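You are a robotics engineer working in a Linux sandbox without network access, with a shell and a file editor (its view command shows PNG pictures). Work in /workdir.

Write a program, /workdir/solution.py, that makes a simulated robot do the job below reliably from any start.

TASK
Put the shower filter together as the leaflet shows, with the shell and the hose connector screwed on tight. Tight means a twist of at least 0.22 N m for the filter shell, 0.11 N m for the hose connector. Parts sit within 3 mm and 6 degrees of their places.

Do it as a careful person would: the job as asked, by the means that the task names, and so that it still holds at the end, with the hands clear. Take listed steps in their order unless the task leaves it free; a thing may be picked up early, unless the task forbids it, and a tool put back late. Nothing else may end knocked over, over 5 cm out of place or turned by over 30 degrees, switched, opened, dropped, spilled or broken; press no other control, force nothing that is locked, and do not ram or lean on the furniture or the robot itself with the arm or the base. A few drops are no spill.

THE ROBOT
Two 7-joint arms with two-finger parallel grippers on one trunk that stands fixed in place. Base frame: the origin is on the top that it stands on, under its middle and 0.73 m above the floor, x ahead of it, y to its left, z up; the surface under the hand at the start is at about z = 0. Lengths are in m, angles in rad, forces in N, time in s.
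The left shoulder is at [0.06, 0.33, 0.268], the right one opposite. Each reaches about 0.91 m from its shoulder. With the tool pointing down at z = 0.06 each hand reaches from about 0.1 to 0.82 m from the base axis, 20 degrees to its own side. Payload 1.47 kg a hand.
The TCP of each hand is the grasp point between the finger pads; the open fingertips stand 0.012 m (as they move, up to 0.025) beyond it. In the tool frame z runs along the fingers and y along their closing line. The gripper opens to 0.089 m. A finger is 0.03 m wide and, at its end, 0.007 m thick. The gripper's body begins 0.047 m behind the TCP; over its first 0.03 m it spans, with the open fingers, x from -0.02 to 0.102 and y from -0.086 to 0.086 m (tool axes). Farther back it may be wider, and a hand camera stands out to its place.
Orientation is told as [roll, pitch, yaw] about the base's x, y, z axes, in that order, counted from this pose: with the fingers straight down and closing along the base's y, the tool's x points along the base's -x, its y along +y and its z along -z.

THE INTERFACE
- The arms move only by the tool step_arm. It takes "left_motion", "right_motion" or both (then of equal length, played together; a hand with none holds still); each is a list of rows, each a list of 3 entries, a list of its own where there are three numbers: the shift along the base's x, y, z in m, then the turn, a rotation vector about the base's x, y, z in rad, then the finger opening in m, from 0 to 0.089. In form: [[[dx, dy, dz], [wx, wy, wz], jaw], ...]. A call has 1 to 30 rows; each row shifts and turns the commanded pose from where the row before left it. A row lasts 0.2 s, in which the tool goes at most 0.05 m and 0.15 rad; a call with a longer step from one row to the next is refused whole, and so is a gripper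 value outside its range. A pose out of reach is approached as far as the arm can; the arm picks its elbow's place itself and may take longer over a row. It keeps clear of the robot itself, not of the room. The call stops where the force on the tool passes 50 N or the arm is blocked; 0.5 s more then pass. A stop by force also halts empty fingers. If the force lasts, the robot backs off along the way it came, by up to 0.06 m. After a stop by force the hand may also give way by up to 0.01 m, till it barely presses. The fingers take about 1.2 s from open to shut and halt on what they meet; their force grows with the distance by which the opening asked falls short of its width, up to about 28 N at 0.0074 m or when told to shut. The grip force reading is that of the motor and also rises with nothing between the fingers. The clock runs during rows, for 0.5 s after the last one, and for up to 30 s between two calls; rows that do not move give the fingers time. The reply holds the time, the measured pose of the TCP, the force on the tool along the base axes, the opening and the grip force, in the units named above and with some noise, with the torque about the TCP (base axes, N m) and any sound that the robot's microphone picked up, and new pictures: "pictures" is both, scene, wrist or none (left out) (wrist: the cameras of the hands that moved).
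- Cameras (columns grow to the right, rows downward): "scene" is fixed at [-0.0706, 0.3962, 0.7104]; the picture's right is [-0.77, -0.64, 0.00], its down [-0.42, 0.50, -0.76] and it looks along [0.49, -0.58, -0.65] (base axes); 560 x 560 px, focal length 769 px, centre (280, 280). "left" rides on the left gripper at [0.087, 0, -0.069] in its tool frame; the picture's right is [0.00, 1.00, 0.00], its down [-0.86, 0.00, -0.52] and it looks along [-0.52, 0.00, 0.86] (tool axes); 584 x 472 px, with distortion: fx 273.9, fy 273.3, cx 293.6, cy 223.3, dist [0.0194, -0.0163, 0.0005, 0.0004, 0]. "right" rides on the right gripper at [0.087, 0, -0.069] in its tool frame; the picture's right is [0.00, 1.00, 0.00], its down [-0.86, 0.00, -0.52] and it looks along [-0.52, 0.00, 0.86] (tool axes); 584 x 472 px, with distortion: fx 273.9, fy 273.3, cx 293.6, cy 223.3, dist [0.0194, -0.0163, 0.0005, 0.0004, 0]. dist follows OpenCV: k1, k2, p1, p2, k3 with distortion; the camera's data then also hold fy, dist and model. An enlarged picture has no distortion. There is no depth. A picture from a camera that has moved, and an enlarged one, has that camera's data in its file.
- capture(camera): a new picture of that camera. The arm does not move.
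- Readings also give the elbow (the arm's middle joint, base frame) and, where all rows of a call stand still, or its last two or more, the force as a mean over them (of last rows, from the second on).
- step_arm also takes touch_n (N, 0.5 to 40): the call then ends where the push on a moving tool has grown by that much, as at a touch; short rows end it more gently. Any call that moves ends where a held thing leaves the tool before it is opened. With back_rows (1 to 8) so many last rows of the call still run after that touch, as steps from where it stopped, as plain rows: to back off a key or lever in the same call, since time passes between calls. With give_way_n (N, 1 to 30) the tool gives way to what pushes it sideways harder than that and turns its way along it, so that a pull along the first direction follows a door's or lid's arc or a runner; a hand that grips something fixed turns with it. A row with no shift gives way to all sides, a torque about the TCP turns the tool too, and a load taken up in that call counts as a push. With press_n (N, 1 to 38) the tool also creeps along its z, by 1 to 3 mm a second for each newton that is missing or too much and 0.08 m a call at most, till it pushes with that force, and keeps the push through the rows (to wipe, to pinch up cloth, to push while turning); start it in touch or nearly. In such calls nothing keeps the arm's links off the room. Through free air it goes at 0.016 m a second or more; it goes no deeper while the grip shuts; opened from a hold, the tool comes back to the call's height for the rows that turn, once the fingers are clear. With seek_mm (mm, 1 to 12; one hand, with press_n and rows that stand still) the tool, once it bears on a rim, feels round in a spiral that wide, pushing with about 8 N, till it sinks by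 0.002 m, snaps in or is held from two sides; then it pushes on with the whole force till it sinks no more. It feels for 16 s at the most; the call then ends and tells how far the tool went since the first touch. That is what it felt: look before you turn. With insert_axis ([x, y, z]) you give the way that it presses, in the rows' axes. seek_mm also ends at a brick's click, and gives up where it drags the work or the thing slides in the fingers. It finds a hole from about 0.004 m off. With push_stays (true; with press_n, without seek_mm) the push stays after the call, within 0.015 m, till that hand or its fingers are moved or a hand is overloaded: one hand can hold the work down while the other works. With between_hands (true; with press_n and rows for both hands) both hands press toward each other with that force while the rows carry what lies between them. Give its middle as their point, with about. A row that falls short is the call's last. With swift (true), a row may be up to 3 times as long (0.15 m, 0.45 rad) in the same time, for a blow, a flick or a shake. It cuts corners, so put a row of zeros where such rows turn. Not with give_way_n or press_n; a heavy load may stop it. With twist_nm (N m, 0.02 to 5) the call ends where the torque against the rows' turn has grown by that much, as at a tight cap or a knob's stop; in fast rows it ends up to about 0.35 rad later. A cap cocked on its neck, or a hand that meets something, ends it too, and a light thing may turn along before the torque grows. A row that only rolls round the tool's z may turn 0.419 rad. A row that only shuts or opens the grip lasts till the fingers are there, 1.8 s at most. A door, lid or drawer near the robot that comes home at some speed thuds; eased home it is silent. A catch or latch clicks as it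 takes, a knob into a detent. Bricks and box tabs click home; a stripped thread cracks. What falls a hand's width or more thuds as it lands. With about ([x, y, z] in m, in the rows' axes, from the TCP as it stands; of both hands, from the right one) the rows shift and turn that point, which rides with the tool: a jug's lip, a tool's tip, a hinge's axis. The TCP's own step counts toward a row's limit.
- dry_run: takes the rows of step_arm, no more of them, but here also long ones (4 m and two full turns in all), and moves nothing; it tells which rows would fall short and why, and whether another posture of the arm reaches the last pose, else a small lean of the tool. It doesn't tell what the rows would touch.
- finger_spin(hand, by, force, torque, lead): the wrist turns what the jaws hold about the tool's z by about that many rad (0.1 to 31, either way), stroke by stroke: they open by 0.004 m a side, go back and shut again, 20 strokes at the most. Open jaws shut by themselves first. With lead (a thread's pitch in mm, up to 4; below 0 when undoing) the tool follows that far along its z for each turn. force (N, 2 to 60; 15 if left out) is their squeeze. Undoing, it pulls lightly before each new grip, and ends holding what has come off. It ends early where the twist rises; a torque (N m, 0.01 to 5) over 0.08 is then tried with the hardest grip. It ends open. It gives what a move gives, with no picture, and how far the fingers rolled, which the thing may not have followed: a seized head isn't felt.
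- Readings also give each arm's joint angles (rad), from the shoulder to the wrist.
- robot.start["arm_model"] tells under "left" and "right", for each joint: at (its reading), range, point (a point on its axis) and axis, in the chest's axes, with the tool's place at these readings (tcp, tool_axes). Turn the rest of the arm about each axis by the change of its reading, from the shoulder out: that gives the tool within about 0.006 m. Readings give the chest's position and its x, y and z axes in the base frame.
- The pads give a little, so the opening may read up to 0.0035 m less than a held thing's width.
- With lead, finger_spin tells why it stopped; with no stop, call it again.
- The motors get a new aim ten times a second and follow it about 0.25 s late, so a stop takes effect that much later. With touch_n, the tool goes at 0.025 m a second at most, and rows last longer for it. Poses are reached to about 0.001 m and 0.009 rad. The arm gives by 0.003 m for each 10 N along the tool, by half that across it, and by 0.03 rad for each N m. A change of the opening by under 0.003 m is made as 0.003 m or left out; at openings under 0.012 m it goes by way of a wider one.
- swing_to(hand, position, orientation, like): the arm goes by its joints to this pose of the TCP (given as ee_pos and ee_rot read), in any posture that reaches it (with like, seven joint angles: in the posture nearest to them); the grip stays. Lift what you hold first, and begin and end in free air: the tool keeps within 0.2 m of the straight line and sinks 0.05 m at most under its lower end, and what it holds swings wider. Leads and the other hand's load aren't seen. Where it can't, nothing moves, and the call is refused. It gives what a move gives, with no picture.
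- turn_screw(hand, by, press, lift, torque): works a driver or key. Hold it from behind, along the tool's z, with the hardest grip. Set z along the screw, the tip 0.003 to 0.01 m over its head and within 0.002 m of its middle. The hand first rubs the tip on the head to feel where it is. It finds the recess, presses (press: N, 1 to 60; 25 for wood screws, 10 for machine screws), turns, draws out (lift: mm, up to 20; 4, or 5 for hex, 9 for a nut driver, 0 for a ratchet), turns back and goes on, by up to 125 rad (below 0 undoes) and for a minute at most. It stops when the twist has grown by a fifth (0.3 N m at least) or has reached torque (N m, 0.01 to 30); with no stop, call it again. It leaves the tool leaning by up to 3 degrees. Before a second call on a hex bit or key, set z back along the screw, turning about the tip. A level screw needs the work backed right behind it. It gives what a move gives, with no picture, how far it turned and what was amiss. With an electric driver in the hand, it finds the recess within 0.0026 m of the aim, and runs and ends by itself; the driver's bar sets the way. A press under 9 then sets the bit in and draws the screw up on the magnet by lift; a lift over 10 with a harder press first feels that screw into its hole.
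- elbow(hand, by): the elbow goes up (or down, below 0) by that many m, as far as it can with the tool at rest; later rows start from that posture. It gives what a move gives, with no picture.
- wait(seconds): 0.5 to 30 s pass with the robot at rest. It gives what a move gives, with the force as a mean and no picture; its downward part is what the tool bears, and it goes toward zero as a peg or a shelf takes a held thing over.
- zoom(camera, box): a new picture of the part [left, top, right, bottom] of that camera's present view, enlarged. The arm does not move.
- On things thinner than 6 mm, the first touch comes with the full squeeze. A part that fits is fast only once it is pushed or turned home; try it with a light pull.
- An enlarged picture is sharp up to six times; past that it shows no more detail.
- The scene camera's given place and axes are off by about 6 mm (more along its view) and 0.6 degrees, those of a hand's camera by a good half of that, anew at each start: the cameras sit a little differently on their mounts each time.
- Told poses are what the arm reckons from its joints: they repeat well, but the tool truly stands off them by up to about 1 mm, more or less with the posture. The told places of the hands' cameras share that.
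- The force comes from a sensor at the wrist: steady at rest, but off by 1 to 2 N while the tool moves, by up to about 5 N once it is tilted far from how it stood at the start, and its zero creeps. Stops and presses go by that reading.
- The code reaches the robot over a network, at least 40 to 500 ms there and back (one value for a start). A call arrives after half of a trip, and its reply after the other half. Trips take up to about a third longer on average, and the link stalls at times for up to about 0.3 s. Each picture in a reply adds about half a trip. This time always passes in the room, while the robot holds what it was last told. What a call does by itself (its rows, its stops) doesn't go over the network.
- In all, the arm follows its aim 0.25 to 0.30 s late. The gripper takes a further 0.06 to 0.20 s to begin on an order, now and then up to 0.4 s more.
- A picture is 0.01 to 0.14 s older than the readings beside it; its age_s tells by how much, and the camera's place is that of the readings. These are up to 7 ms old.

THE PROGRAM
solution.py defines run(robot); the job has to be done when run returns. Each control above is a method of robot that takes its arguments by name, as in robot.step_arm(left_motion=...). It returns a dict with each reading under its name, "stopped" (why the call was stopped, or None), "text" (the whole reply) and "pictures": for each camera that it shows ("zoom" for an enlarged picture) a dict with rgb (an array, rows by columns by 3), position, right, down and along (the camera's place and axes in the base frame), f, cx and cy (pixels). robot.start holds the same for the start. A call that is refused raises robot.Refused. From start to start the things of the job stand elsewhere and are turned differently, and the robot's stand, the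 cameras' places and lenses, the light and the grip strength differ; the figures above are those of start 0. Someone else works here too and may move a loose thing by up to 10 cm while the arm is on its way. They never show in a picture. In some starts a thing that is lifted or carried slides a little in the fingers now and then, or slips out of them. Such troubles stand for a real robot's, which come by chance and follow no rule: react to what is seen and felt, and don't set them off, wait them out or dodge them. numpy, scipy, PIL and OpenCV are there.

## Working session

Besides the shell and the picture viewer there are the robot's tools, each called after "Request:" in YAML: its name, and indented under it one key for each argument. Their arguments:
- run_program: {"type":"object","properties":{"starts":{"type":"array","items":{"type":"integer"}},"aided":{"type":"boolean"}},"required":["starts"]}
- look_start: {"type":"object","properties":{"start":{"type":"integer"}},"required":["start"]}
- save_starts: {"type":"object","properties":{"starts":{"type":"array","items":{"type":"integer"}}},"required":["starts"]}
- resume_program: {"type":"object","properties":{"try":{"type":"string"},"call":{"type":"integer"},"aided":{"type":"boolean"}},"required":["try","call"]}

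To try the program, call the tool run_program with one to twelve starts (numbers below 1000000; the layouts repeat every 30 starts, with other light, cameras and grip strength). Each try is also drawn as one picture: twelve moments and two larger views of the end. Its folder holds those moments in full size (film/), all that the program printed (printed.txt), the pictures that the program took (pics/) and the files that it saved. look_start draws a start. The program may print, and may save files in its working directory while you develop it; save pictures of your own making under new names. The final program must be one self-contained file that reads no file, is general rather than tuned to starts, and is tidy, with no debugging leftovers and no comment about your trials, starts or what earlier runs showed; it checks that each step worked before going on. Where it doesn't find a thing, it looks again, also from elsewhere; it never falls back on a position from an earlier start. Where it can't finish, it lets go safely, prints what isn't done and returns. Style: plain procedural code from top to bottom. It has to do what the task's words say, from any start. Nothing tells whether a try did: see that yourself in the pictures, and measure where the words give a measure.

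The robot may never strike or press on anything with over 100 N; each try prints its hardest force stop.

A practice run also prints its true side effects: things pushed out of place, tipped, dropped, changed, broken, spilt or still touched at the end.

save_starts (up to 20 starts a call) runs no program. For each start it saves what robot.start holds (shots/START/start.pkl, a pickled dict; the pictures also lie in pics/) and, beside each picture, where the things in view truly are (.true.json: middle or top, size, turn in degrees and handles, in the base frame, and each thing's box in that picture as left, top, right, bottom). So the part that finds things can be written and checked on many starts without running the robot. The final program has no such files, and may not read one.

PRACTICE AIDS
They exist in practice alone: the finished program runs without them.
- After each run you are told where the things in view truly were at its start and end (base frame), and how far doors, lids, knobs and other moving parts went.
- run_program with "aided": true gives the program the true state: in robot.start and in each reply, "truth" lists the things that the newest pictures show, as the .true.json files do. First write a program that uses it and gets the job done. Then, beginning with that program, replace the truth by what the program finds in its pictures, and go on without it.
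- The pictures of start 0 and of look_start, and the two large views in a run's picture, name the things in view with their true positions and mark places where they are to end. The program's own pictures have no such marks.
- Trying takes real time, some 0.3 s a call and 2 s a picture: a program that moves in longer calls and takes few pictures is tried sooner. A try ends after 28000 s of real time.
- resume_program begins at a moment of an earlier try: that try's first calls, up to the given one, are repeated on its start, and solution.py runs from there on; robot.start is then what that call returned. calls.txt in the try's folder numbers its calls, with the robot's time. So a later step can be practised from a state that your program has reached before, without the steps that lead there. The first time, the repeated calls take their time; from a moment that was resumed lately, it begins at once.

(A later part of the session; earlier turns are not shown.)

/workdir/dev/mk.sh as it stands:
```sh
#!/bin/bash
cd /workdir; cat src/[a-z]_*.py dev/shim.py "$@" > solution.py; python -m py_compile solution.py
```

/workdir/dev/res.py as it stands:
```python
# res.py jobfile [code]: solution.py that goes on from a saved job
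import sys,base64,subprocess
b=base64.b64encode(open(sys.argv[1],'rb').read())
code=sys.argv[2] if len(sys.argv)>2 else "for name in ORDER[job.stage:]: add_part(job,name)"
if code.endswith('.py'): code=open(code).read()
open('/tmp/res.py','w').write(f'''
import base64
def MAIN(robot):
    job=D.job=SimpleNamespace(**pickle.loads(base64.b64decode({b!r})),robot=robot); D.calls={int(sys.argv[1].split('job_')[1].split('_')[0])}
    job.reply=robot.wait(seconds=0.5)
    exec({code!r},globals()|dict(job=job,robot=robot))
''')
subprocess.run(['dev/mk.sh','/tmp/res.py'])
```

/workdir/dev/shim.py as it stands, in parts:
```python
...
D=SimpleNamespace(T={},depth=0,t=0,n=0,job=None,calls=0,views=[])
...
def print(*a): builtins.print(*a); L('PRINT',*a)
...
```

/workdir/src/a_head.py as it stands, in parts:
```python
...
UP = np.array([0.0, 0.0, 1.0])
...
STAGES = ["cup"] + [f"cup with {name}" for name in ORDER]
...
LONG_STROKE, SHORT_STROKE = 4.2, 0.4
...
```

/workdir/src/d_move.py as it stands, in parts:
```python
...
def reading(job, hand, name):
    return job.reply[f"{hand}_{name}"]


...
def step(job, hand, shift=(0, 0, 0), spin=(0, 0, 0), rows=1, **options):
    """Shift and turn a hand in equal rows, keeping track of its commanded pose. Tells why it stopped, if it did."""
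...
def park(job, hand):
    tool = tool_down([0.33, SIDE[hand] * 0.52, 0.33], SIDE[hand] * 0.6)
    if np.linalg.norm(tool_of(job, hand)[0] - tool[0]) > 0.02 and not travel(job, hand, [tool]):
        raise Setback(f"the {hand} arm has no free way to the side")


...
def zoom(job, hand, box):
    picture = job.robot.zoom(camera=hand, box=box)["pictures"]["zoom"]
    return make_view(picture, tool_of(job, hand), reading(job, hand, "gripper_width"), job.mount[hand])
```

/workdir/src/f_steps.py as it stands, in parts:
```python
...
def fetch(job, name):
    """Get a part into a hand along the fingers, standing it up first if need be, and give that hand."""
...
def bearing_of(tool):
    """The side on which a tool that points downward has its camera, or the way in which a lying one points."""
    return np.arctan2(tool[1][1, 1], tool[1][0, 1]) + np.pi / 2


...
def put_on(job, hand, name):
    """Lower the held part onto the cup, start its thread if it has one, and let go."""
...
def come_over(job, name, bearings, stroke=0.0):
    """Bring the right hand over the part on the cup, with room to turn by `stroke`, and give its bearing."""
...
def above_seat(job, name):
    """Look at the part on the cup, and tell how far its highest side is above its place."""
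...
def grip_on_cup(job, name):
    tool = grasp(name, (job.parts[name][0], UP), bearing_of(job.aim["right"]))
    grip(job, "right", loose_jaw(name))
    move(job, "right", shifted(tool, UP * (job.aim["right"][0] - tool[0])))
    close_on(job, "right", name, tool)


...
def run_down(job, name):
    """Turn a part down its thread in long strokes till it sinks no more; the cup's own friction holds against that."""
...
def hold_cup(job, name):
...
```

```bash
cd /workdir && grep -n "PRINT\|add_part\|END\|REFUSED" runs/023_start{0,2,17,24}/log.txt | cut -c1-200; ls runs/023_start0 | grep job_ | sort -t_ -k2 -n | tr '\n' ' '
```

```text
runs/023_start0/log.txt:43:  25  51 add_part strainer
runs/023_start0/log.txt:116:  70 128 add_part cartridge
runs/023_start0/log.txt:164:  99 179 add_part ring
runs/023_start0/log.txt:230: 142 249 add_part shell
runs/023_start0/log.txt:350: 230 457 add_part connector
runs/023_start0/log.txt:369: 242 477 PRINT Trying again: the right hand finds no free way to its work.
runs/023_start0/log.txt:386: 254 491 add_part connector
runs/023_start0/log.txt:400: 261 518 PRINT Trying again: the right hand finds no free way to its work.
runs/023_start0/log.txt:417: 273 532 add_part connector
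runs/023_start0/log.txt:438: 285 566 PRINT Trying again: the connector is not in the hand as it should be.
runs/023_start0/log.txt:451: 293 587 PRINT Not fitted: connector
runs/023_start0/log.txt:452: 293 587 END cpu 75
runs/023_start2/log.txt:43:  25  62 add_part strainer
runs/023_start2/log.txt:137:  81 179 add_part cartridge
runs/023_start2/log.txt:195: 118 259 add_part ring
runs/023_start2/log.txt:259: 159 336 add_part shell
runs/023_start2/log.txt:367: 239 557 add_part connector
runs/023_start2/log.txt:371: 239 557 PRINT Trying again: the left arm has no free way to the side.
runs/023_start2/log.txt:390: 253 578 add_part connector
runs/023_start2/log.txt:557: 392 899 PRINT The hands are not back at the sides: the left arm has no free way to the side.
runs/023_start2/log.txt:558: 392 899 PRINT The filter is put together.
runs/023_start2/log.txt:559: 392 899 END cpu 70
runs/023_start17/log.txt:43:  25  51 add_part strainer
runs/023_start17/log.txt:135:  62 113 PRINT Trying again: the right hand finds no free way to its work.
runs/023_start17/log.txt:156:  74 127 add_part strainer
runs/023_start17/log.txt:281: 122 218 add_part cartridge
runs/023_start17/log.txt:330: 152 265 add_part ring
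runs/023_start17/log.txt:374: 180 297 add_part shell
runs/023_start17/log.txt:488: 258 490 add_part connector
runs/023_start17/log.txt:492: 258 490 PRINT Trying again: the left arm has no free way to the side.
runs/023_start17/log.txt:508: 266 498 add_part connector
runs/023_start17/log.txt:512: 266 498 PRINT Trying again: the left arm has no free way to the side.
runs/023_start17/log.txt:520: 270 512 PRINT The hands are not back at the sides: the left arm has no free way to the side.
runs/023_start17/log.txt:521: 270 512 PRINT Not fitted: connector
runs/023_start17/log.txt:522: 270 512 END cpu 82
runs/023_start24/log.txt:43:  25  56 add_part strainer
runs/023_start24/log.txt:145:  87 169 add_part cartridge
runs/023_start24/log.txt:190: 114 218 add_part ring
runs/023_start24/log.txt:232: 139 255 add_part shell
runs/023_start24/log.txt:340: 219 470 add_part connector
runs/023_start24/log.txt:486: 326 704 PRINT The filter is put together.
runs/023_start24/log.txt:487: 326 704 END cpu 53
job_0_let_go.pkl job_25_add_part.pkl job_25_take.pkl job_41_take.pkl job_50_put_on.pkl job_70_add_part.pkl job_70_take.pkl job_79_put_on.pkl job_99_add_part.pkl job_99_take.pkl job_110_put_on.pkl job_118_seat_ring.pkl job_142_add_part.pkl job_142_take.pkl job_150_put_on.pkl job_159_run_down.pkl job_212_tighten.pkl job_230_add_part.pkl job_230_take.pkl job_242_let_go.pkl job_254_add_part.pkl job_254_take.pkl job_261_let_go.pkl job_273_add_part.pkl job_273_take.pkl job_285_let_go.pkl 
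```

```bash
cd /workdir && W=190 dev/lg 023_start24 186 330
```

```text
 186 404 .step_ r [239.7 -49.5 101.9] [0.52] F[0.7 -0.2 0.0] M[0.00 0.10 -0.01] w59.2 g27 shel[240 -49 91] y146 t0 cup[240 -50 38] y66 t0
 187 406 .step_ r press=4 twist=0.09 [240.1 -47.8 101.7] [-0.06] F[0.6 -0.5 0.4] M[-0.06 0.09 0.00] w59.2 g28 shel[241 -48 91] y114 t0 cup[241 -48 38] y33 t0 row 6: the torque grew by the am
 190 410 SEE shell 0.79 1 [241.4 -47.8 55.9] tilt 0.5 err[0.2 -0.1 -0.6] t0
 193 414 SEE shell 0.80 2 [241.2 -48.1 56.1] tilt 0.4 err[0.0 -0.3 -0.4] t0
 197 426 .step_ l touch=4 [248.8 4.1 54.8] [0.01 1.22 1.45] F[0.3 -0.8 0.2] M[0.14 0.03 0.00] w88.7 g0 shel[241 -48 91] y114 t0 cup[241 -48 38] y33 t0
 198 430 .step_ l touch=4 [242.5 -37.9 39.7] [0.01 1.23 1.45] F[-0.2 -0.9 0.0] M[0.12 0.02 0.05] w88.7 g0 shel[241 -48 91] y114 t0 cup[241 -48 38] y33 t0
 199 436 .step_ l [242.9 -37.1 39.5] [0.01 1.23 1.45] F[0.6 -0.6 0.1] M[0.09 0.01 0.02] w59.2 g28 shel[242 -48 91] y114 t0 cup[242 -48 38] y34 t0
 199 436 tighten shell
 201 439 SEE shell 0.74 1 [242.0 -47.9 55.8] tilt 0.5 err[0.2 -0.1 -0.7] t0
 204 444 SEE shell 0.74 2 [242.1 -48.0 55.7] tilt 0.5 err[0.2 -0.2 -0.8] t0
 207 451 .step_ r touch=4 [241.6 -48.2 99.8] [1.64] F[0.4 0.4 -0.2] M[-0.06 0.07 0.00] w73.3 g0 shel[242 -48 91] y114 t0 cup[242 -48 38] y34 t0
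 208 453 .step_ r [241.7 -48.1 100.2] [1.64] F[0.6 0.9 -0.3] M[0.04 0.01 0.00] w59.2 g27 shel[242 -48 90] y114 t0 cup[242 -48 38] y34 t0
 209 454 .step_ r [241.4 -48.1 100.2] [1.59] F[0.3 0.5 -0.1] M[-0.08 0.05 0.44] w59.2 g27 shel[241 -48 90] y112 t0 cup[241 -48 38] y33 t0
 210 455 .step_ r [241.4 -48.1 100.2] [1.59] F[0.4 0.8 -0.3] M[-0.08 0.15 0.46] w59.2 g27 shel[241 -48 90] y112 t0 cup[241 -48 38] y33 t0
 211 456 .step_ r [241.4 -48.1 100.2] [1.59] F[-0.1 0.0 0.7] M[-0.18 0.13 0.38] w59.2 g27 shel[241 -48 90] y112 t0 cup[241 -48 38] y33 t0
 219 470 add_part connector
 219 470 take connector
 224 480 SEE connector 0.54 1 [364.8 -69.2 10.0] tilt 0.0 err[-0.2 0.8 -0.5] t0
 225 480 SEE cup with shell 0.77 1 [240.5 -48.0 10.0] tilt 0.0 err[-0.5 -0.0 0.0] t0
 227 486 .step_ r touch=4 [364.9 -69.4 37.5] [2.62] F[0.4 0.3 -0.1] M[-0.04 0.07 0.00] w43.5 g0 conn[365 -70 28] y-74 t0 cup[241 -48 38] y34 t0
 228 487 .step_ r [364.8 -69.4 37.6] [2.62] F[0.3 0.3 -0.1] M[-0.05 0.06 -0.01] w29.6 g28 conn[365 -70 28] y-74 t0 cup[241 -48 38] y34 t0
 229 490 .step_ r [365.0 -69.3 86.8] [2.62] F[0.5 0.4 -0.5] M[-0.05 0.07 -0.01] w29.6 g28 conn[365 -70 77] y-74 t0 cup[241 -48 38] y34 t0
 230 490 HELD connector 0.60 [365.5 -68.6 59.8] tilt 0.6 err[0.7 1.5 0.3] t0 d[0.1 -0.7 -0.6] was [365.1 -69.1 59.2] tilt 0.1 err[0.1 0.9 -0.3] t0
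 230 490 put_on right connector
 230 490 travel -> False cpu 0.1
 230 490 travel -> False cpu 0.1
 230 490 travel -> False cpu 0.1
 230 490 travel -> False cpu 0.1
 231 496 .swing r [265.4 -4.6 172.0] [1.05] F[0.4 0.4 -0.5] M[-0.06 0.05 0.00] w29.6 g28 conn[265 -5 162] y-164 t0 cup[241 -48 38] y34 t0
 232 496 HELD connector 0.60 [266.2 -4.8 145.5] tilt 0.8 err[1.1 0.0 0.0] t0 d[-0.2 -0.5 -1.1] was [265.7 -4.7 144.4] tilt 0.2 err[0.6 0.3 -1.1] t0
 233 496 SEE cup with shell 0.81 1 [242.3 -48.8 10.0] tilt 0.0 err[1.3 -0.8 -0.0] t0
 234 500 .step_ r [241.9 -49.0 172.9] [1.04] F[0.4 0.3 -0.7] M[-0.04 0.06 0.00] w29.6 g28 conn[241 -50 163] y-164 t0 cup[241 -48 38] y34 t0
 235 503 .step_ r touch=2.5 [241.8 -48.7 148.6] [1.04] F[0.3 0.8 -0.3] M[-0.04 0.04 0.00] w29.6 g28 conn[241 -49 139] y-164 t0 cup[241 -49 38] y34 t0
 236 511 .step_ r press=5 twist=0.08 [243.0 -48.2 144.2] [-0.01 0.00 3.13] F[0.0 1.4 3.9] M[0.05 0.05 0.01] w29.6 g28 conn[243 -48 134] y-45 t1 cup[243 -47 38] y21 t1
 238 514 run_down connector
 238 514 travel -> False cpu 0.1
 238 514 travel -> False cpu 0.1
 238 514 travel -> False cpu 0.1
 240 518 SEE connector 0.56 1 [243.4 -47.8 116.4] tilt 0.7 err[-0.7 -0.6 -0.1] t0
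 243 522 SEE connector 0.54 2 [243.5 -46.8 118.4] tilt 1.4 err[-0.7 0.6 1.9] t0
 246 529 .step_ r touch=4 [243.5 -46.8 145.3] [-1.59] F[0.5 0.5 0.1] M[-0.06 0.08 0.00] w43.5 g0 conn[244 -47 134] y-45 t0 cup[244 -47 38] y21 t0
 247 530 .step_ r [243.5 -46.9 145.0] [-1.59] F[0.7 0.5 0.2] M[-0.08 0.08 -0.01] w29.6 g28 conn[243 -47 134] y-45 t0 cup[244 -47 38] y21 t0
 248 538 .step_ r press=4 twist=0.09 [243.8 -46.5 143.6] [0.50] F[-0.4 0.7 4.0] M[-0.11 0.03 0.02] w29.6 g27 conn[244 -47 133] y74 t0 cup[244 -47 38] y19 t0
 251 548 .step_ r touch=4 [243.2 -46.7 144.5] [0.00 -0.01 -1.59] F[0.2 0.6 -0.2] M[-0.08 0.03 0.00] w43.5 g0 conn[244 -47 133] y74 t0 cup[244 -47 38] y19 t0
 252 549 .step_ r [243.2 -46.8 144.4] [0.00 -0.01 -1.58] F[0.7 0.8 0.0] M[-0.10 0.06 0.00] w29.6 g28 conn[243 -47 133] y74 t0 cup[244 -47 38] y20 t0
 253 556 .step_ r press=4 twist=0.09 [244.2 -47.0 143.3] [0.50] F[0.8 1.0 3.7] M[-0.10 0.11 0.01] w29.6 g28 conn[243 -48 132] y-167 t0 cup[244 -47 38] y16 t0
 256 565 .step_ r touch=4 [242.1 -46.4 143.2] [-1.58] F[0.0 0.8 -0.1] M[-0.11 0.03 0.01] w43.5 g0 conn[244 -47 132] y-167 t0 cup[244 -47 38] y16 t0
 257 567 .step_ r [242.6 -46.2 143.7] [-1.58] F[0.9 0.6 0.3] M[-0.07 0.08 0.00] w29.2 g28 conn[242 -47 132] y-167 t1 cup[244 -47 38] y16 t1
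 258 574 .step_ r press=4 twist=0.09 [242.6 -45.9 142.2] [0.00 0.01 0.51] F[-1.0 0.2 5.6] M[-0.16 0.08 -0.01] w29.2 g28 conn[243 -46 131] y-47 t1 cup[242 -45 38] y2 t1
 261 584 .step_ r touch=4 [243.4 -47.6 140.5] [-0.01 -0.00 -1.59] F[0.4 0.5 0.0] M[-0.08 0.07 0.00] w43.5 g0 conn[241 -45 130] y-47 t0 cup[241 -45 38] y2 t0
 262 585 .step_ r [243.2 -47.5 140.4] [-0.01 -0.00 -1.59] F[-0.2 0.5 0.5] M[-0.07 0.07 -0.01] w29.6 g28 conn[243 -45 131] y-47 t1 cup[242 -45 38] y2 t1
 263 593 .step_ r press=4 twist=0.09 [244.7 -47.0 139.5] [-0.01 -0.01 0.49] F[2.3 0.2 4.2] M[-0.12 -0.04 0.03] w29.6 g28 conn[243 -48 130] y74 t1 cup[244 -48 38] y-99 t1
 266 602 .step_ r touch=4 [242.1 -47.4 140.5] [-1.59] F[0.5 0.7 0.1] M[-0.09 0.07 0.00] w43.5 g0 conn[244 -48 130] y73 t0 cup[244 -48 38] y-99 t0
 267 604 .step_ r [242.2 -47.5 140.4] [-1.59] F[1.1 0.8 0.3] M[-0.10 0.08 0.00] w29.6 g28 conn[242 -48 130] y74 t1 cup[243 -48 38] y-99 t1
 268 615 .step_ r press=4 twist=0.09 [242.3 -47.2 140.0] [0.01 0.00 0.50] F[0.5 1.4 1.3] M[-0.06 0.07 -0.03] w29.2 g28 conn[243 -47 130] y-166 t0 cup[243 -47 38] y29 t0 row 30: the torque gr
 271 619 SEE connector 0.50 1 [243.0 -47.1 113.3] tilt 0.5 err[0.0 -0.2 0.8] t0
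 274 623 SEE connector 0.52 2 [243.1 -47.1 113.1] tilt 0.2 err[0.1 -0.2 0.6] t0
 278 636 .step_ l touch=4 [250.4 5.2 55.1] [0.00 1.22 1.45] F[0.0 -0.7 0.2] M[0.12 0.01 0.02] w88.7 g0 conn[243 -47 130] y-165 t0 cup[243 -47 38] y29 t0
 279 638 .step_ l touch=4 [244.2 -36.7 39.8] [0.00 1.22 1.45] F[0.0 -0.7 0.0] M[0.09 0.01 0.04] w88.7 g0 conn[243 -47 130] y-165 t0 cup[243 -47 38] y29 t0
 280 641 .step_ l [244.5 -36.8 40.1] [0.00 1.22 1.44] F[-0.1 -1.0 0.4] M[0.11 0.00 0.04] w58.8 g27 conn[243 -47 130] y-165 t0 cup[243 -47 38] y29 t0
 280 641 tighten connector
 282 645 SEE connector 0.49 1 [244.1 -47.8 114.3] tilt 0.5 err[1.1 -0.9 1.8] t0
 285 649 SEE connector 0.52 2 [243.8 -46.8 112.7] tilt 0.3 err[0.9 0.1 0.2] t0
 288 655 .step_ r touch=4 [243.4 -46.8 140.5] [1.64] F[0.5 0.6 0.5] M[-0.09 0.07 0.00] w43.2 g0 conn[243 -47 130] y-165 t0 cup[243 -47 38] y29 t0
 289 657 .step_ r [243.3 -46.6 140.8] [1.64] F[-0.1 0.9 0.8] M[-0.10 0.10 -0.01] w29.2 g28 conn[243 -47 130] y-165 t0 cup[243 -47 38] y29 t0
 290 658 .step_ r [243.3 -46.6 140.8] [1.61] F[-0.1 0.4 1.2] M[-0.08 0.06 0.10] w29.2 g28 conn[243 -47 130] y-165 t0 cup[243 -47 38] y29 t0
 291 659 .step_ r [243.3 -46.7 140.9] [1.59] F[-0.7 1.7 0.5] M[-0.08 0.13 0.11] w29.2 g28 conn[243 -47 130] y-166 t0 cup[243 -47 38] y29 t0
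 292 660 .step_ r [243.3 -46.7 140.9] [1.58] F[-0.4 1.0 0.7] M[-0.12 0.05 0.13] w29.2 g28 conn[243 -47 130] y-167 t0 cup[243 -47 38] y29 t0
 293 661 .step_ r [243.3 -46.7 140.8] [1.56] F[0.0 1.1 0.9] M[-0.14 0.06 0.13] w29.2 g28 conn[243 -47 130] y-167 t0 cup[243 -47 38] y29 t0
 294 662 .step_ r [243.2 -46.7 140.9] [1.55] F[0.4 1.1 0.3] M[-0.13 0.03 0.14] w29.2 g28 conn[243 -47 130] y-168 t0 cup[243 -47 38] y29 t0
 295 663 .step_ r [243.5 -46.9 140.9] [1.55] F[-0.4 0.9 0.7] M[-0.09 0.00 0.14] w29.2 g28 conn[244 -47 130] y-168 t0 cup[243 -47 38] y29 t0
 296 664 .step_ r [243.3 -46.8 140.8] [1.54] F[-0.2 0.9 0.4] M[-0.10 0.01 0.13] w29.2 g28 conn[243 -47 130] y-169 t0 cup[243 -47 38] y29 t0
 297 665 .step_ r [243.2 -46.7 140.8] [1.53] F[-0.1 0.8 0.4] M[-0.12 0.02 0.14] w29.2 g28 conn[243 -47 130] y-169 t0 cup[243 -47 38] y29 t0
 298 666 .step_ r [243.2 -46.7 140.8] [1.52] F[0.1 0.9 0.6] M[-0.11 0.03 0.15] w29.2 g28 conn[243 -47 130] y-170 t0 cup[243 -47 38] y29 t0
 299 667 .step_ r [243.2 -46.7 140.8] [1.51] F[0.4 0.9 0.4] M[-0.09 0.02 0.15] w29.2 g27 conn[243 -47 130] y-170 t0 cup[243 -47 38] y29 t0
 300 668 .step_ r [243.4 -46.9 140.9] [1.50] F[-0.2 1.0 0.5] M[-0.11 0.01 0.15] w29.2 g28 conn[243 -47 130] y-170 t0 cup[243 -47 38] y29 t0
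 301 669 .step_ r [243.2 -46.8 140.8] [1.50] F[-0.2 0.4 0.6] M[-0.09 0.04 0.15] w29.2 g28 conn[243 -47 130] y-171 t0 cup[243 -47 38] y29 t0
 302 670 .step_ r [243.2 -46.8 140.8] [1.49] F[0.3 1.0 0.4] M[-0.14 0.05 0.15] w29.2 g27 conn[243 -47 130] y-171 t0 cup[243 -47 38] y29 t0
 303 671 .step_ r [243.1 -46.8 140.8] [1.49] F[0.1 0.1 1.1] M[-0.06 0.02 0.16] w29.2 g28 conn[243 -47 130] y-171 t0 cup[243 -47 38] y29 t0
 304 672 .step_ r [243.1 -46.8 140.8] [1.49] F[0.1 0.1 0.9] M[-0.09 0.06 0.16] w29.2 g28 conn[243 -47 130] y-171 t0 cup[243 -47 38] y29 t0
 305 673 .step_ r [243.1 -46.8 140.8] [1.49] F[0.1 0.2 1.0] M[-0.10 0.07 0.15] w29.2 g28 conn[243 -47 130] y-171 t0 cup[243 -47 38] y29 t0
 306 674 .step_ r [243.3 -46.9 140.9] [1.48] F[-0.2 1.0 0.9] M[-0.13 0.04 0.16] w29.2 g27 conn[243 -47 130] y-172 t0 cup[243 -47 38] y29 t0
 307 675 .step_ r [243.3 -46.9 140.8] [1.48] F[-0.2 0.9 0.7] M[-0.10 0.05 0.15] w29.2 g28 conn[243 -47 130] y-172 t0 cup[243 -47 38] y29 t0
 308 676 .step_ r [243.2 -46.8 140.8] [1.47] F[0.2 0.8 0.7] M[-0.10 0.07 0.17] w29.2 g28 conn[243 -47 130] y-172 t0 cup[243 -47 38] y29 t0
 309 677 .step_ r [243.2 -46.8 140.8] [1.47] F[0.5 0.9 0.8] M[-0.11 0.06 0.16] w29.2 g28 conn[243 -47 130] y-172 t0 cup[243 -47 38] y29 t0
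 310 678 .step_ r [243.2 -46.8 140.8] [1.47] F[0.8 1.2 0.5] M[-0.10 0.07 0.13] w29.2 g28 conn[243 -47 130] y-172 t0 cup[243 -47 38] y29 t0
 311 680 .step_ r [243.1 -46.8 140.8] [1.46] F[0.4 1.0 0.8] M[-0.13 0.04 0.19] w29.2 g28 conn[243 -47 130] y-173 t0 cup[243 -47 38] y29 t0
 312 681 .step_ r [243.1 -46.8 140.8] [1.46] F[0.3 0.4 1.0] M[-0.10 0.05 0.19] w29.2 g28 conn[243 -47 130] y-173 t0 cup[243 -47 38] y29 t0
 313 682 .step_ r [243.1 -46.8 140.8] [1.46] F[0.4 1.0 0.8] M[-0.10 0.05 0.15] w29.2 g28 conn[243 -47 130] y-173 t0 cup[243 -47 38] y29 t0
 314 683 .step_ r [243.5 -47.0 140.9] [1.45] F[-1.4 1.9 1.0] M[-0.08 0.12 0.18] w29.2 g28 conn[243 -47 130] y-173 t0 cup[243 -47 38] y29 t0
 315 684 .step_ r [243.5 -47.1 140.9] [1.45] F[-1.8 2.1 1.0] M[-0.06 0.11 0.16] w29.2 g28 conn[244 -47 130] y-173 t0 cup[243 -47 38] y29 t0
 316 685 .step_ r [243.5 -47.2 140.9] [1.45] F[-1.4 2.3 0.9] M[-0.08 0.14 0.18] w29.2 g28 conn[244 -47 130] y-173 t0 cup[243 -47 38] y29 t0
 321 695 let_go
 326 704 PRINT The filter is put together.
 326 704 END cpu 53
```

```bash
cd /workdir && ls runs/023_start24 | grep -v "^v0\|^job_"; cat runs/023_start24/printed.txt; python - <<'E'
import pickle,glob
f=sorted(glob.glob('runs/023_start24/v0*.pkl'))[-1]
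d=pickle.load(open(f,'rb'))
for k,v in d['truth'].items(): print(v)
E
for r in 023_start0 023_start2 023_start17; do a=$(grep "tighten shell" runs/$r/log.txt | awk '{print $1}'); W=150 dev/lg $r $((a-22)) $((a+14)) | grep "step_ r" | grep -v touch; echo; done
```

```text
calls.txt
film
film.png
log.txt
pics
printed.txt
solution.py
The filter is put together.
{'name': 'filter cup', 'centre': [0.243, -0.047, 0.038], 'size': [0.059, 0.059, 0.056], 'yaw': 29.0, 'tilt': 0, 'foot_top_z': [0.01, 0.066]}
{'name': 'strainer', 'centre': [0.244, -0.047, 0.059], 'size': [0.046, 0.046, 0.05], 'yaw': -67.0, 'tilt': 0, 'foot_top_z': [0.034, 0.084]}
{'name': 'pleated cartridge', 'centre': [0.243, -0.048, 0.071], 'size': [0.045, 0.045, 0.058], 'yaw': 68.0, 'tilt': 0, 'foot_top_z': [0.042, 0.1]}
{'name': 'sealing ring', 'centre': [0.243, -0.047, 0.053], 'size': [0.059, 0.059, 0.006], 'yaw': 146.0, 'tilt': 0, 'foot_top_z': [0.05, 0.056]}
{'name': 'filter shell', 'centre': [0.243, -0.047, 0.09], 'size': [0.059, 0.059, 0.069], 'yaw': 108.0, 'tilt': 0, 'foot_top_z': [0.056, 0.125]}
{'name': 'hose connector', 'centre': [0.243, -0.047, 0.13], 'size': [0.03, 0.03, 0.035], 'yaw': -165.0, 'tilt': 0, 'foot_top_z': [0.112, 0.147]}
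{'name': 'shower filter leaflet', 'centre': [0.533, -0.074, 0.133], 'size': [0.42, 0.193, 0.265], 'yaw': -91.0, 'tilt': 0, 'foot_top_z': [0.0, 0.265]}
{'name': 'teal work board', 'centre': [0.27, -0.05, 0.009], 'size': [0.5, 0.28, 0.017], 'yaw': -90.0, 'tilt': 0, 'foot_top_z': [0.0, 0.017]}
{'name': 'face cloth', 'centre': [0.412, 0.493, 0.018], 'corners': [[0.469, 0.609, 0.003], [0.395, 0.61, 0.003], [0.38, 0.382, 0.024], [0.446, 0.391, 0.018]], 'top_z': 0.05, 'own_corners': [[0.47, 0.495, 0.003], [0.446, 0.391, 0.018], [0.392, 0.371, 0.029], [0.469, 0.609, 0.003]], 'lies_open': 0.29}
 193 395 .step_ r [269.8 3.5 99.1] [1.04] F[0.2 -0.1 0.7] M[0.01 0.06 0.01] w58.8 g27 shel[268 1 91] y113 t1 cup[268 1 38] y-40 t1
 194 396 .step_ r press=4 twist=0.09 [271.4 5.1 98.9] [-0.01 -0.01 0.82] F[0.0 -0.4 0.8] M[0.14 0.11 0.02] w58.8 g27 shel[269 2 91] y100 t0 cup[269 2 
 221 443 .step_ r [269.7 1.9 100.4] [1.64] F[-0.1 -0.6 1.1] M[0.02 0.00 -0.04] w58.8 g27 shel[270 2 91] y101 t0 cup[270 2 38] y-53 t0
 222 444 .step_ r [269.5 2.2 100.4] [1.58] F[0.6 -0.7 0.3] M[0.13 0.03 0.36] w58.8 g27 shel[269 2 91] y98 t0 cup[269 2 38] y-53 t0
 223 445 .step_ r [269.5 2.1 100.4] [1.58] F[0.1 -0.3 0.4] M[0.06 0.03 0.34] w58.8 g26 shel[269 2 91] y98 t0 cup[269 2 38] y-53 t0
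 224 446 .step_ r [269.5 2.1 100.4] [1.58] F[0.1 -0.9 0.5] M[0.14 0.10 0.32] w58.8 g27 shel[269 2 91] y98 t0 cup[269 2 38] y-53 t0

 199 467 .step_ r [247.2 -27.0 102.7] [-0.01 -0.00 -1.32] F[0.7 0.3 0.4] M[-0.06 0.06 0.00] w58.3 g26 shel[247 -26 92] y159 t0 cup[247 -26 38] y-115 t
 200 476 .step_ r press=4 twist=0.09 [248.2 -27.1 101.3] [-0.01 -0.01 1.28] F[-1.7 1.0 1.5] M[-0.12 0.06 -0.04] w58.3 g26 shel[248 -28 91] y-52 t0 cup
 204 487 .step_ r [247.8 -27.2 101.7] [-0.01 -0.00 -1.32] F[0.3 -0.5 3.0] M[-0.04 0.09 0.01] w59.2 g27 shel[248 -28 90] y-52 t0 cup[248 -28 38] y-130 
 205 489 .step_ r press=4 twist=0.09 [246.5 -27.5 101.8] [-0.01 -0.01 -1.71] F[0.8 0.1 0.8] M[-0.01 -0.08 -0.02] w59.2 g26 shel[246 -28 91] y-75 t0 cu
 229 540 .step_ r [246.1 -28.1 100.1] [1.64] F[-0.1 0.0 0.9] M[-0.01 -0.05 0.00] w58.3 g26 shel[246 -29 91] y-75 t0 cup[246 -29 38] y-152 t0
 230 541 .step_ r [245.8 -28.2 100.1] [1.59] F[0.3 -0.3 0.6] M[-0.06 0.08 0.45] w58.3 g26 shel[246 -29 91] y-78 t0 cup[246 -29 38] y-153 t0
 231 542 .step_ r [245.8 -28.2 100.1] [1.59] F[-0.6 -0.5 0.9] M[-0.08 0.02 0.44] w58.3 g26 shel[246 -29 90] y-78 t0 cup[246 -29 38] y-153 t0
 232 543 .step_ r [245.8 -28.2 100.1] [1.59] F[-0.7 -0.5 0.9] M[-0.09 0.04 0.42] w58.3 g26 shel[246 -29 91] y-78 t0 cup[246 -29 38] y-153 t0

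 221 417 .step_ r [293.5 -14.3 103.3] [0.01 0.00 -1.05] F[0.5 0.5 2.8] M[-0.14 0.08 0.02] w58.7 g28 shel[293 -15 92] y-97 t1 cup[294 -14 38] y153 t1
 222 427 .step_ r press=4 twist=0.09 [294.8 -14.3 101.9] [1.03] F[3.1 0.6 3.5] M[-0.18 -0.18 0.05] w58.7 g28 shel[295 -13 91] y23 t1 cup[295 -13 38] y
 226 438 .step_ r [294.1 -14.7 102.1] [0.01 0.00 -1.06] F[1.7 0.8 2.8] M[-0.09 -0.03 0.01] w59.1 g28 shel[293 -13 91] y23 t1 cup[294 -13 38] y97 t1
 227 439 .step_ r press=4 twist=0.09 [292.5 -16.8 102.0] [-0.01 -0.00 -1.43] F[0.9 0.7 1.0] M[0.03 -0.01 -0.01] w58.7 g28 shel[292 -15 91] y1 t1 cup[2
 250 478 .step_ r [294.8 -17.1 102.0] [1.64] F[0.2 0.8 0.4] M[-0.12 0.03 -0.04] w59.1 g27 shel[294 -17 91] y2 t0 cup[294 -17 38] y77 t0
 251 478 .step_ r [294.5 -16.9 102.0] [1.59] F[-0.1 0.3 0.7] M[-0.10 0.10 0.47] w59.1 g27 shel[294 -16 90] y-1 t0 cup[294 -16 38] y76 t0
 252 479 .step_ r [294.5 -16.9 102.0] [1.59] F[0.3 0.1 0.3] M[0.03 0.05 0.43] w59.1 g27 shel[294 -16 90] y-1 t0 cup[294 -16 38] y76 t0
 253 480 .step_ r [294.5 -16.9 102.0] [1.59] F[-0.5 -0.7 0.9] M[-0.10 0.00 0.33] w59.1 g27 shel[294 -16 91] y-1 t0 cup[294 -16 38] y77 t0
```

```bash
cd /workdir && cat > solution.py <<'E'
def run(robot):
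    r=robot.capture(camera='scene')
    t=r['truth']; t=t if isinstance(t,list) else t['things']
    for x in t:
        if 'yaw' in x: print(x['name'],x['centre'],x['yaw'])
    print({k:v for k,v in r['truth'].items() if k!='things'} if isinstance(r['truth'],dict) else '')
E
sed -n 205,212p runs/023_start24/calls.txt | cut -c1-250
```

```text
205 446.0 s step_arm
206 447.1 s step_arm
207 450.9 s step_arm
208 453.1 s step_arm
209 454.2 s step_arm
210 455.2 s step_arm
211 456.3 s step_arm
212 457.5 s step_arm
```

Request:
resume_program:
  try: "023_start24"
  call: 316
  aided: true

```text
start 24: the program ran to its end; ended at 685 s after 1 calls; force stops 0; side effects: filter cup is still touched; filter seal is still touched; filter connector is still touched; picture: runs/024_start24/film.png
truly, at the start (base frame, m): filter cup middle [0.295, -0.088, 0.038], turned 167.0 degrees; strainer middle [0.114, -0.034, 0.031], turned 43.0 degrees; pleated cartridge middle [0.334, 0.052, 0.039], turned -168.0 degrees; sealing ring middle [0.215, -0.175, 0.02], turned -90.0 degrees; filter shell middle [0.34, -0.22, 0.045], turned 144.0 degrees; hose connector middle [0.365, -0.07, 0.028], turned -74.0 degrees; shower filter leaflet middle [0.533, -0.074, 0.133], turned -91.0 degrees; teal work board middle [0.27, -0.05, 0.009], turned -90.0 degrees
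truly, at the end (base frame, m): filter cup middle [0.243, -0.047, 0.038], turned 29.0 degrees; pleated cartridge middle [0.243, -0.048, 0.071], turned 68.0 degrees; sealing ring middle [0.243, -0.047, 0.053], turned 146.0 degrees; filter shell middle [0.243, -0.047, 0.091], turned 107.0 degrees; hose connector middle [0.244, -0.047, 0.13], turned -173.0 degrees; teal work board middle [0.27, -0.05, 0.009], turned -90.0 degrees; shower filter leaflet middle [0.533, -0.074, 0.133], turned -91.0 degrees
filter cup [0.243, -0.047, 0.038] 29.0
pleated cartridge [0.243, -0.048, 0.071] 68.0
sealing ring [0.243, -0.047, 0.053] 146.0
filter shell [0.243, -0.047, 0.091] 107.0
hose connector [0.244, -0.047, 0.13] -173.0
teal work board [0.27, -0.05, 0.009] -90.0
shower filter leaflet [0.533, -0.074, 0.133] -91.0
```

```bash
cd /workdir && a=$(grep "tighten connector" runs/023_start2/log.txt | awk '{print $1}'); W=150 dev/lg 023_start2 $((a)) $((a+60)) | grep "step_ r" | grep -v touch | awk '{print $1,$8,$14,$20,$25}' | tr '\n' ';'
cat > solution.py <<'E'
def run(robot):
    def st(a):
        r=robot.step_arm(right_motion=[[[0,0,0],[0,0,-a],0]]+[[[0,0,0],[0,0,0],0]]*3)
        t=r['truth']; t=t if isinstance(t,list) else t['things']
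        y={x['name']:x.get('yaw') for x in t}
        ex=[l[:100] for l in r['text'].split('\n') if not l.startswith(('t:','left_','right_','chest'))]
        return '%.3f M%.2f c%s s%s u%s %s'%(r['right_ee_rot'][2],r['right_moment'][2],y.get('hose connector'),y.get('filter shell'),y.get('filter cup'),[e for e in ex if 'mean' not in e] or '')
    print('back',' | '.join(st(-0.02) for _ in range(8)))
    print('fwd',' | '.join(st(0.04) for _ in range(14)))
E
```

```text
335 [1.65] 0.00] y43 y121;336 [1.61] 0.14] y41 y120;337 [1.60] 0.15] y40 y120;338 [1.59] 0.14] y40 y120;339 [1.58] 0.16] y39 y120;340 [1.57] 0.16] y39 y120;341 [1.57] 0.16] y39 y120;342 [1.56] 0.15] y39 y120;343 [1.54] 0.08] y39 y120;344 [1.52] 0.10] y39 y120;345 [1.51] 0.12] y39 y120;346 [1.49] 0.13] y38 y120;347 [1.48] 0.12] y38 y120;348 [1.46] 0.16] y37 y120;349 [1.45] 0.11] y37 y120;350 [1.44] 0.17] y37 y120;351 [1.44] 0.08] y37 y120;352 [1.41] 0.14] y36 y120;353 [1.41] 0.17] y36 y120;354 [1.40] 0.08] y36 y120;355 [1.38] 0.08] y34 y120;356 [1.36] 0.20] y34 y120;357 [1.36] 0.05] y34 y120;358 [1.33] 0.18] y32 y120;359 [1.33] 0.16] y32 y120;360 [1.32] 0.12] y32 y120;361 [1.31] 0.17] y31 y120;362 [1.31] 0.13] y31 y120;363 [1.29] 0.18] y31 y120;364 [1.29] 0.04] y31 y120;365 [1.27] 0.13] y30 y120;369 [0.00 M[-0.09 -29 -29;370 [0.00 M[-0.05 -29 -29;371 [0.00 M[-0.09 -29 -29;372 [0.00 M[-0.07 -29 -29;373 [0.00 M[-0.14 -29 -29;374 [0.00 M[-0.17 -29 -29;375 [0.00 M[-0.16 -29 -29;376 [0.00 M[-0.16 -29 -29;377 [0.00 M[-0.05 -29 -29;378 [0.00 M[-0.10 -29 -29;379 [0.00 M[-0.11 -29 -29;380 [0.00 M[-0.16 -29 -29;381 [0.00 M[-0.09 -29 -29;382 [0.00 M[-0.11 -29 -29;383 [0.00 M[-0.10 -29 -29;
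```

Request:
resume_program:
  try: "023_start24"
  call: 316
  aided: true

```text
start 24: the program ran to its end; ended at 721 s after 22 calls; force stops 0; side effects: filter cup is still touched; filter seal is still touched; filter connector is still touched; picture: runs/025_start24/film.png
truly, at the start (base frame, m): filter cup middle [0.295, -0.088, 0.038], turned 167.0 degrees; strainer middle [0.114, -0.034, 0.031], turned 43.0 degrees; pleated cartridge middle [0.334, 0.052, 0.039], turned -168.0 degrees; sealing ring middle [0.215, -0.175, 0.02], turned -90.0 degrees; filter shell middle [0.34, -0.22, 0.045], turned 144.0 degrees; hose connector middle [0.365, -0.07, 0.028], turned -74.0 degrees; shower filter leaflet middle [0.533, -0.074, 0.133], turned -91.0 degrees; teal work board middle [0.27, -0.05, 0.009], turned -90.0 degrees
truly, at the end (base frame, m): filter cup middle [0.243, -0.047, 0.038], turned 29.0 degrees; sealing ring middle [0.243, -0.047, 0.053], turned 145.0 degrees; filter shell middle [0.243, -0.047, 0.091], turned 106.0 degrees; hose connector middle [0.244, -0.047, 0.13], turned 178.0 degrees; teal work board middle [0.27, -0.05, 0.009], turned -90.0 degrees; shower filter leaflet middle [0.533, -0.074, 0.133], turned -91.0 degrees
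back 1.461 M-0.12 c-173.0 s107.0 u29.0 ["right joints allow a turn about the tool's z of: [1.222, -6.283]"] | 1.484 M-0.17 c-171.0 s108.0 u29.0 ["right joints allow a turn about the tool's z of: [1.222, -6.283]"] | 1.501 M-0.14 c-170.0 s108.0 u29.0 ["right joints allow a turn about the tool's z of: [1.222, -6.283]"] | 1.524 M-0.12 c-169.0 s108.0 u29.0 ["right joints allow a turn about the tool's z of: [1.222, -6.283]"] | 1.541 M-0.14 c-168.0 s108.0 u29.0 ["right joints allow a turn about the tool's z of: [1.222, -6.283]"] | 1.562 M-0.11 c-167.0 s108.0 u29.0 ["right joints allow a turn about the tool's z of: [1.222, -6.283]"] | 1.583 M-0.12 c-166.0 s108.0 u29.0 ["right joints allow a turn about the tool's z of: [1.396, -6.283]"] | 1.602 M-0.11 c-164.0 s108.0 u29.0 ["right joints allow a turn about the tool's z of: [1.396, -6.283]"]
fwd 1.567 M0.11 c-166.0 s107.0 u29.0 ["right joints allow a turn about the tool's z of: [1.222, -6.283]"] | 1.530 M0.11 c-169.0 s107.0 u29.0 ["right joints allow a turn about the tool's z of: [1.222, -6.283]"] | 1.492 M0.12 c-171.0 s107.0 u29.0 ["right joints allow a turn about the tool's z of: [1.222, -6.283]"] | 1.452 M0.12 c-173.0 s107.0 u29.0 ["right joints allow a turn about the tool's z of: [1.222, -6.283]"] | 1.412 M0.20 c-175.0 s107.0 u29.0 ["right joints allow a turn about the tool's z of: [1.222, -6.283]"] | 1.373 M0.18 c-177.0 s107.0 u29.0 ["right joints allow a turn about the tool's z of: [1.047, -6.283]"] | 1.332 M0.20 c-180.0 s107.0 u29.0 ["right joints allow a turn about the tool's z of: [1.047, -6.283]"] | 1.295 M0.25 c179.0 s107.0 u29.0 ["right joints allow a turn about the tool's z of: [1.047, -6.283]"] | 1.260 M0.32 c179.0 s107.0 u29.0 ["right joints allow a turn about the tool's z of: [1.047, -6.283]"] | 1.218 M0.35 c178.0 s106.0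 u29.0 ["right joints allow a turn about the tool's z of: [0.873, -6.283]"] | 1.176 M0.30 c178.0 s106.0 u29.0 ["right joints allow a turn about the tool's z of: [0.873, -6.283]"] | 1.142 M0.28 c178.0 s106.0 u29.0 ["right joints allow a turn about the tool's z of: [0.873, -6.283]"] | 1.096 M0.24 c178.0 s106.0 u29.0 ["right joints allow a turn about the tool's z of: [0.873, -6.283]"] | 1.057 M0.22 c178.0 s106.0 u29.0 ["right joints allow a turn about the tool's z of: [0.698, -6.283]"]
```

```bash
cd /workdir && cat > solution.py <<'E'
def run(robot):
    def st(a):
        r=robot.step_arm(right_motion=[[[0,0,0],[0,0,-a],0]]+[[[0,0,0],[0,0,0],0]]*3)
        t=r['truth']; t=t if isinstance(t,list) else t['things']
        y={x['name']:x.get('yaw') for x in t}
        ex=[l[:100] for l in r['text'].split('\n') if not l.startswith(('t:','left_','right_','chest','right j'))]
        return '%.3f M%.2f/%.2f s%d r%d u%d %s'%(r['right_ee_rot'][2],r['right_moment'][2],r['left_moment'][2],y.get('filter shell',999),y.get('sealing ring',999),y.get('filter cup',999),[e for e in ex if 'mean' not in e] or '')
    print('still',' | '.join(st(0) for _ in range(3)))
    print('back',' | '.join(st(-0.02) for _ in range(12)))
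    print('back',' | '.join(st(-0.1) for _ in range(5)))
    print('fwd',' | '.join(st(0.1) for _ in range(5)))
    print('fwd',' | '.join(st(0.02) for _ in range(24)))
E
```

```text
(no output)
```

Request:
resume_program:
  try: "023_start24"
  call: 211
  aided: true

```text
start 24: the program ran to its end; ended at 537 s after 49 calls; force stops 0; side effects: filter cup is still touched; filter seal is still touched; filter shell is still touched; picture: runs/026_start24/film.png
truly, at the start (base frame, m): filter cup middle [0.295, -0.088, 0.038], turned 167.0 degrees; strainer middle [0.114, -0.034, 0.031], turned 43.0 degrees; pleated cartridge middle [0.334, 0.052, 0.039], turned -168.0 degrees; sealing ring middle [0.215, -0.175, 0.02], turned -90.0 degrees; filter shell middle [0.34, -0.22, 0.045], turned 144.0 degrees; hose connector middle [0.365, -0.07, 0.028], turned -74.0 degrees; shower filter leaflet middle [0.533, -0.074, 0.133], turned -91.0 degrees; teal work board middle [0.27, -0.05, 0.009], turned -90.0 degrees
truly, at the end (base frame, m): filter cup middle [0.241, -0.049, 0.038], turned 33.0 degrees; pleated cartridge middle [0.241, -0.049, 0.071], turned 71.0 degrees; sealing ring middle [0.241, -0.049, 0.053], turned 149.0 degrees; filter shell middle [0.241, -0.049, 0.09], turned 110.0 degrees; hose connector middle [0.365, -0.07, 0.028], turned -74.0 degrees; teal work board middle [0.27, -0.05, 0.009], turned -90.0 degrees; shower filter leaflet middle [0.533, -0.074, 0.133], turned -91.0 degrees
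still 1.588 M0.33/-0.31 s112 r150 u33  | 1.588 M0.29/-0.29 s112 r150 u33  | 1.587 M0.36/-0.32 s112 r150 u33 
back 1.597 M0.02/0.00 s112 r151 u34  | 1.606 M-0.22/0.29 s113 r151 u34  | 1.622 M-0.30/0.37 s114 r151 u34  | 1.648 M-0.19/0.24 s115 r151 u34  | 1.674 M0.01/0.05 s117 r151 u34  | 1.691 M-0.02/0.10 s118 r151 u34  | 1.712 M-0.01/0.06 s119 r151 u34  | 1.730 M-0.02/0.07 s120 r151 u34  | 1.754 M-0.02/0.11 s121 r151 u34  | 1.771 M-0.03/0.08 s122 r151 u34  | 1.798 M-0.04/0.08 s124 r151 u34  | 1.813 M-0.04/0.11 s125 r151 u34 
back 1.914 M-0.04/0.12 s130 r151 u34  | 2.014 M-0.03/0.07 s136 r151 u34  | 2.116 M-0.02/0.10 s142 r151 u34  | 2.212 M-0.02/0.11 s147 r151 u34  | 2.307 M-0.19/0.26 s153 r151 u34 
fwd 2.220 M0.04/-0.02 s148 r151 u34  | 2.115 M0.02/0.00 s142 r151 u34  | 2.019 M-0.02/0.04 s136 r151 u34  | 1.918 M0.02/0.02 s131 r151 u34  | 1.813 M-0.03/0.02 s125 r151 u34 
fwd 1.798 M0.01/-0.01 s124 r151 u34  | 1.780 M-0.02/0.02 s123 r151 u34  | 1.758 M0.02/0.01 s121 r151 u34  | 1.736 M0.02/0.02 s120 r151 u34  | 1.719 M0.03/0.00 s119 r151 u34  | 1.700 M-0.01/0.01 s118 r151 u34  | 1.679 M0.03/-0.01 s117 r151 u34  | 1.658 M-0.04/0.04 s116 r151 u34  | 1.642 M0.09/-0.07 s115 r150 u33  | 1.622 M0.20/-0.17 s114 r150 u33  | 1.606 M0.31/-0.28 s113 r150 u33  | 1.592 M0.44/-0.42 s112 r150 u33  | 1.571 M0.55/-0.50 s111 r150 u33  | 1.550 M0.58/-0.56 s110 r149 u33  | 1.533 M0.59/-0.57 s110 r149 u33  | 1.511 M0.50/-0.45 s110 r150 u33  | 1.490 M0.47/-0.40 s110 r150 u33  | 1.468 M0.41/-0.34 s110 r150 u33  | 1.445 M0.41/-0.38 s110 r150 u33  | 1.424 M0.41/-0.37 s110 r150 u33  | 1.405 M0.37/-0.35 s110 r150 u33  | 1.384 M0.33/-0.27 s110 r150 u33  | 1.367 M0.34/-0.32 s110 r150 u33  | 1.351 M0.51/-0.46 s110 r149 u33
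```

```bash
cd /workdir && cat > solution.py <<'E'
def run(robot):
    def st(a):
        r=robot.step_arm(right_motion=[[[0,0,0],[0,0,-a],0]]+[[[0,0,0],[0,0,0],0]]*3)
        t=r['truth']; t=t if isinstance(t,list) else t['things']
        y={x['name']:x.get('yaw') for x in t}
        ex=[l[:100] for l in r['text'].split('\n') if not l.startswith(('t:','left_','right_','chest','right j'))]
        return '%.2f M%.2f/%.2f Fz%.1f c%d%s'%(r['right_ee_rot'][2],r['right_moment'][2],r['left_moment'][2],r['right_wrist_force'][2],y.get('hose connector',999),[e for e in ex if 'mean' not in e] or '')
    print('back',' | '.join(st(-0.08) for _ in range(12)))
    print('fwd',' | '.join(st(0.08) for _ in range(12)))
    print('fwd',' | '.join(st(0.02) for _ in range(12)))
    print('back',' | '.join(st(-0.02) for _ in range(10)))
    robot.zoom(camera='right',box=[230,180,360,290])
    robot.capture(camera='left')
E
```

```text
(no output)
```

Request:
resume_program:
  try: "023_start24"
  call: 316
  aided: true

```text
start 24: the program ran to its end; ended at 761 s after 48 calls; force stops 0; side effects: filter cup is still touched; filter seal is still touched; filter connector is still touched; picture: runs/027_start24/film.png
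truly, at the start (base frame, m): filter cup middle [0.295, -0.088, 0.038], turned 167.0 degrees; strainer middle [0.114, -0.034, 0.031], turned 43.0 degrees; pleated cartridge middle [0.334, 0.052, 0.039], turned -168.0 degrees; sealing ring middle [0.215, -0.175, 0.02], turned -90.0 degrees; filter shell middle [0.34, -0.22, 0.045], turned 144.0 degrees; hose connector middle [0.365, -0.07, 0.028], turned -74.0 degrees; shower filter leaflet middle [0.533, -0.074, 0.133], turned -91.0 degrees; teal work board middle [0.27, -0.05, 0.009], turned -90.0 degrees
truly, at the end (base frame, m): filter cup middle [0.243, -0.047, 0.038], turned 29.0 degrees; sealing ring middle [0.243, -0.047, 0.053], turned 146.0 degrees; filter shell middle [0.243, -0.047, 0.09], turned 107.0 degrees; hose connector middle [0.243, -0.047, 0.13], turned -174.0 degrees; teal work board middle [0.27, -0.05, 0.009], turned -90.0 degrees; shower filter leaflet middle [0.533, -0.074, 0.133], turned -91.0 degrees
back 1.52 M-0.15/0.18 Fz0.8 c-169 | 1.61 M-0.12/0.15 Fz0.4 c-164 | 1.68 M-0.08/0.17 Fz0.5 c-160 | 1.76 M-0.03/0.08 Fz0.9 c-155 | 1.84 M-0.02/0.07 Fz0.7 c-151 | 1.93 M-0.02/0.07 Fz0.7 c-146 | 2.00 M0.00/0.09 Fz0.5 c-141 | 2.09 M0.00/0.06 Fz0.6 c-137 | 2.16 M0.00/0.05 Fz0.7 c-132 | 2.25 M-0.01/0.07 Fz0.7 c-128 | 2.33 M-0.01/0.06 Fz0.4 c-123 | 2.40 M-0.02/0.08 Fz0.7 c-118
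fwd 2.33 M0.00/0.05 Fz0.6 c-123 | 2.25 M0.00/0.02 Fz0.9 c-128 | 2.17 M0.01/0.06 Fz0.4 c-132 | 2.09 M0.00/0.06 Fz0.4 c-137 | 2.01 M0.01/0.04 Fz0.6 c-141 | 1.93 M0.02/0.08 Fz0.5 c-146 | 1.84 M0.01/0.03 Fz0.6 c-150 | 1.77 M0.03/0.00 Fz0.7 c-155 | 1.69 M0.05/0.00 Fz0.6 c-159 | 1.61 M0.08/-0.02 Fz0.3 c-164 | 1.53 M0.13/-0.10 Fz0.9 c-169 | 1.45 M0.18/-0.14 Fz1.0 c-173
fwd 1.43 M0.15/-0.12 Fz0.5 c-174 | 1.41 M0.20/-0.17 Fz1.1 c-175 | 1.39 M0.15/-0.11 Fz0.5 c-176 | 1.37 M0.16/-0.10 Fz0.5 c-177 | 1.35 M0.14/-0.11 Fz0.5 c-179 | 1.33 M0.20/-0.16 Fz0.6 c-180 | 1.31 M0.17/-0.14 Fz0.4 c179 | 1.29 M0.22/-0.19 Fz0.5 c179 | 1.27 M0.29/-0.25 Fz0.7 c179 | 1.26 M0.31/-0.26 Fz1.0 c178 | 1.23 M0.30/-0.25 Fz0.8 c178 | 1.22 M0.31/-0.29 Fz0.8 c178
back 1.23 M0.04/-0.03 Fz0.7 c179 | 1.24 M-0.04/0.04 Fz0.4 c179 | 1.26 M-0.11/0.11 Fz0.3 c179 | 1.28 M-0.16/0.15 Fz0.5 c179 | 1.30 M-0.16/0.17 Fz0.6 c-180 | 1.32 M-0.19/0.22 Fz0.3 c-179 | 1.34 M-0.20/0.22 Fz0.3 c-178 | 1.36 M-0.17/0.19 Fz0.6 c-177 | 1.38 M-0.17/0.20 Fz0.9 c-175 | 1.40 M-0.14/0.16 Fz1.2 c-174
```

```bash
cd /workdir && cat > /tmp/x.py <<'E'
del job.parts['ring']
job.parts[STAGES[job.stage + 1]] = job.parts.pop(STAGES[job.stage]); job.stage+=1
name='shell'
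put_on(job, fetch(job, name), name)
park(job,'left'); run_down(job,name); hold_cup(job,name)
away = bearing_of(job.aim["left"])
bearing = come_over(job, name, away + SHORT_STROKE * np.array([1, 0.5, 0, 1.5, -0.5]), 0.8)
above_seat(job, name); grip_on_cup(job, name)
out=[]
for i in range(24):
    step(job,'right',spin=-UP*0.03); step(job,'right',rows=3)
    out.append('%.2f s%d u%d z%.0f'%(reading(job,'right','moment')[2],D.T['filter shell']['yaw'],D.T['filter cup']['yaw'],D.T['filter shell']['centre'][2]*1000))
print(' | '.join(out)); print(D.T['filter shell'])
E
python dev/res.py runs/023_start24/job_114_add_part.pkl /tmp/x.py; cat start0/pics/000_scene.json | head -c 1500
```

```text
{"position": [-0.0706, 0.3962, 0.7104], "right": [-0.7671, -0.6415, 0.0], "down": [-0.4177, 0.4994, -0.759], "along": [0.4869, -0.5823, -0.651], "f": 769.3, "cx": 280.0, "cy": 280.0, "age_s": 0.066}
```

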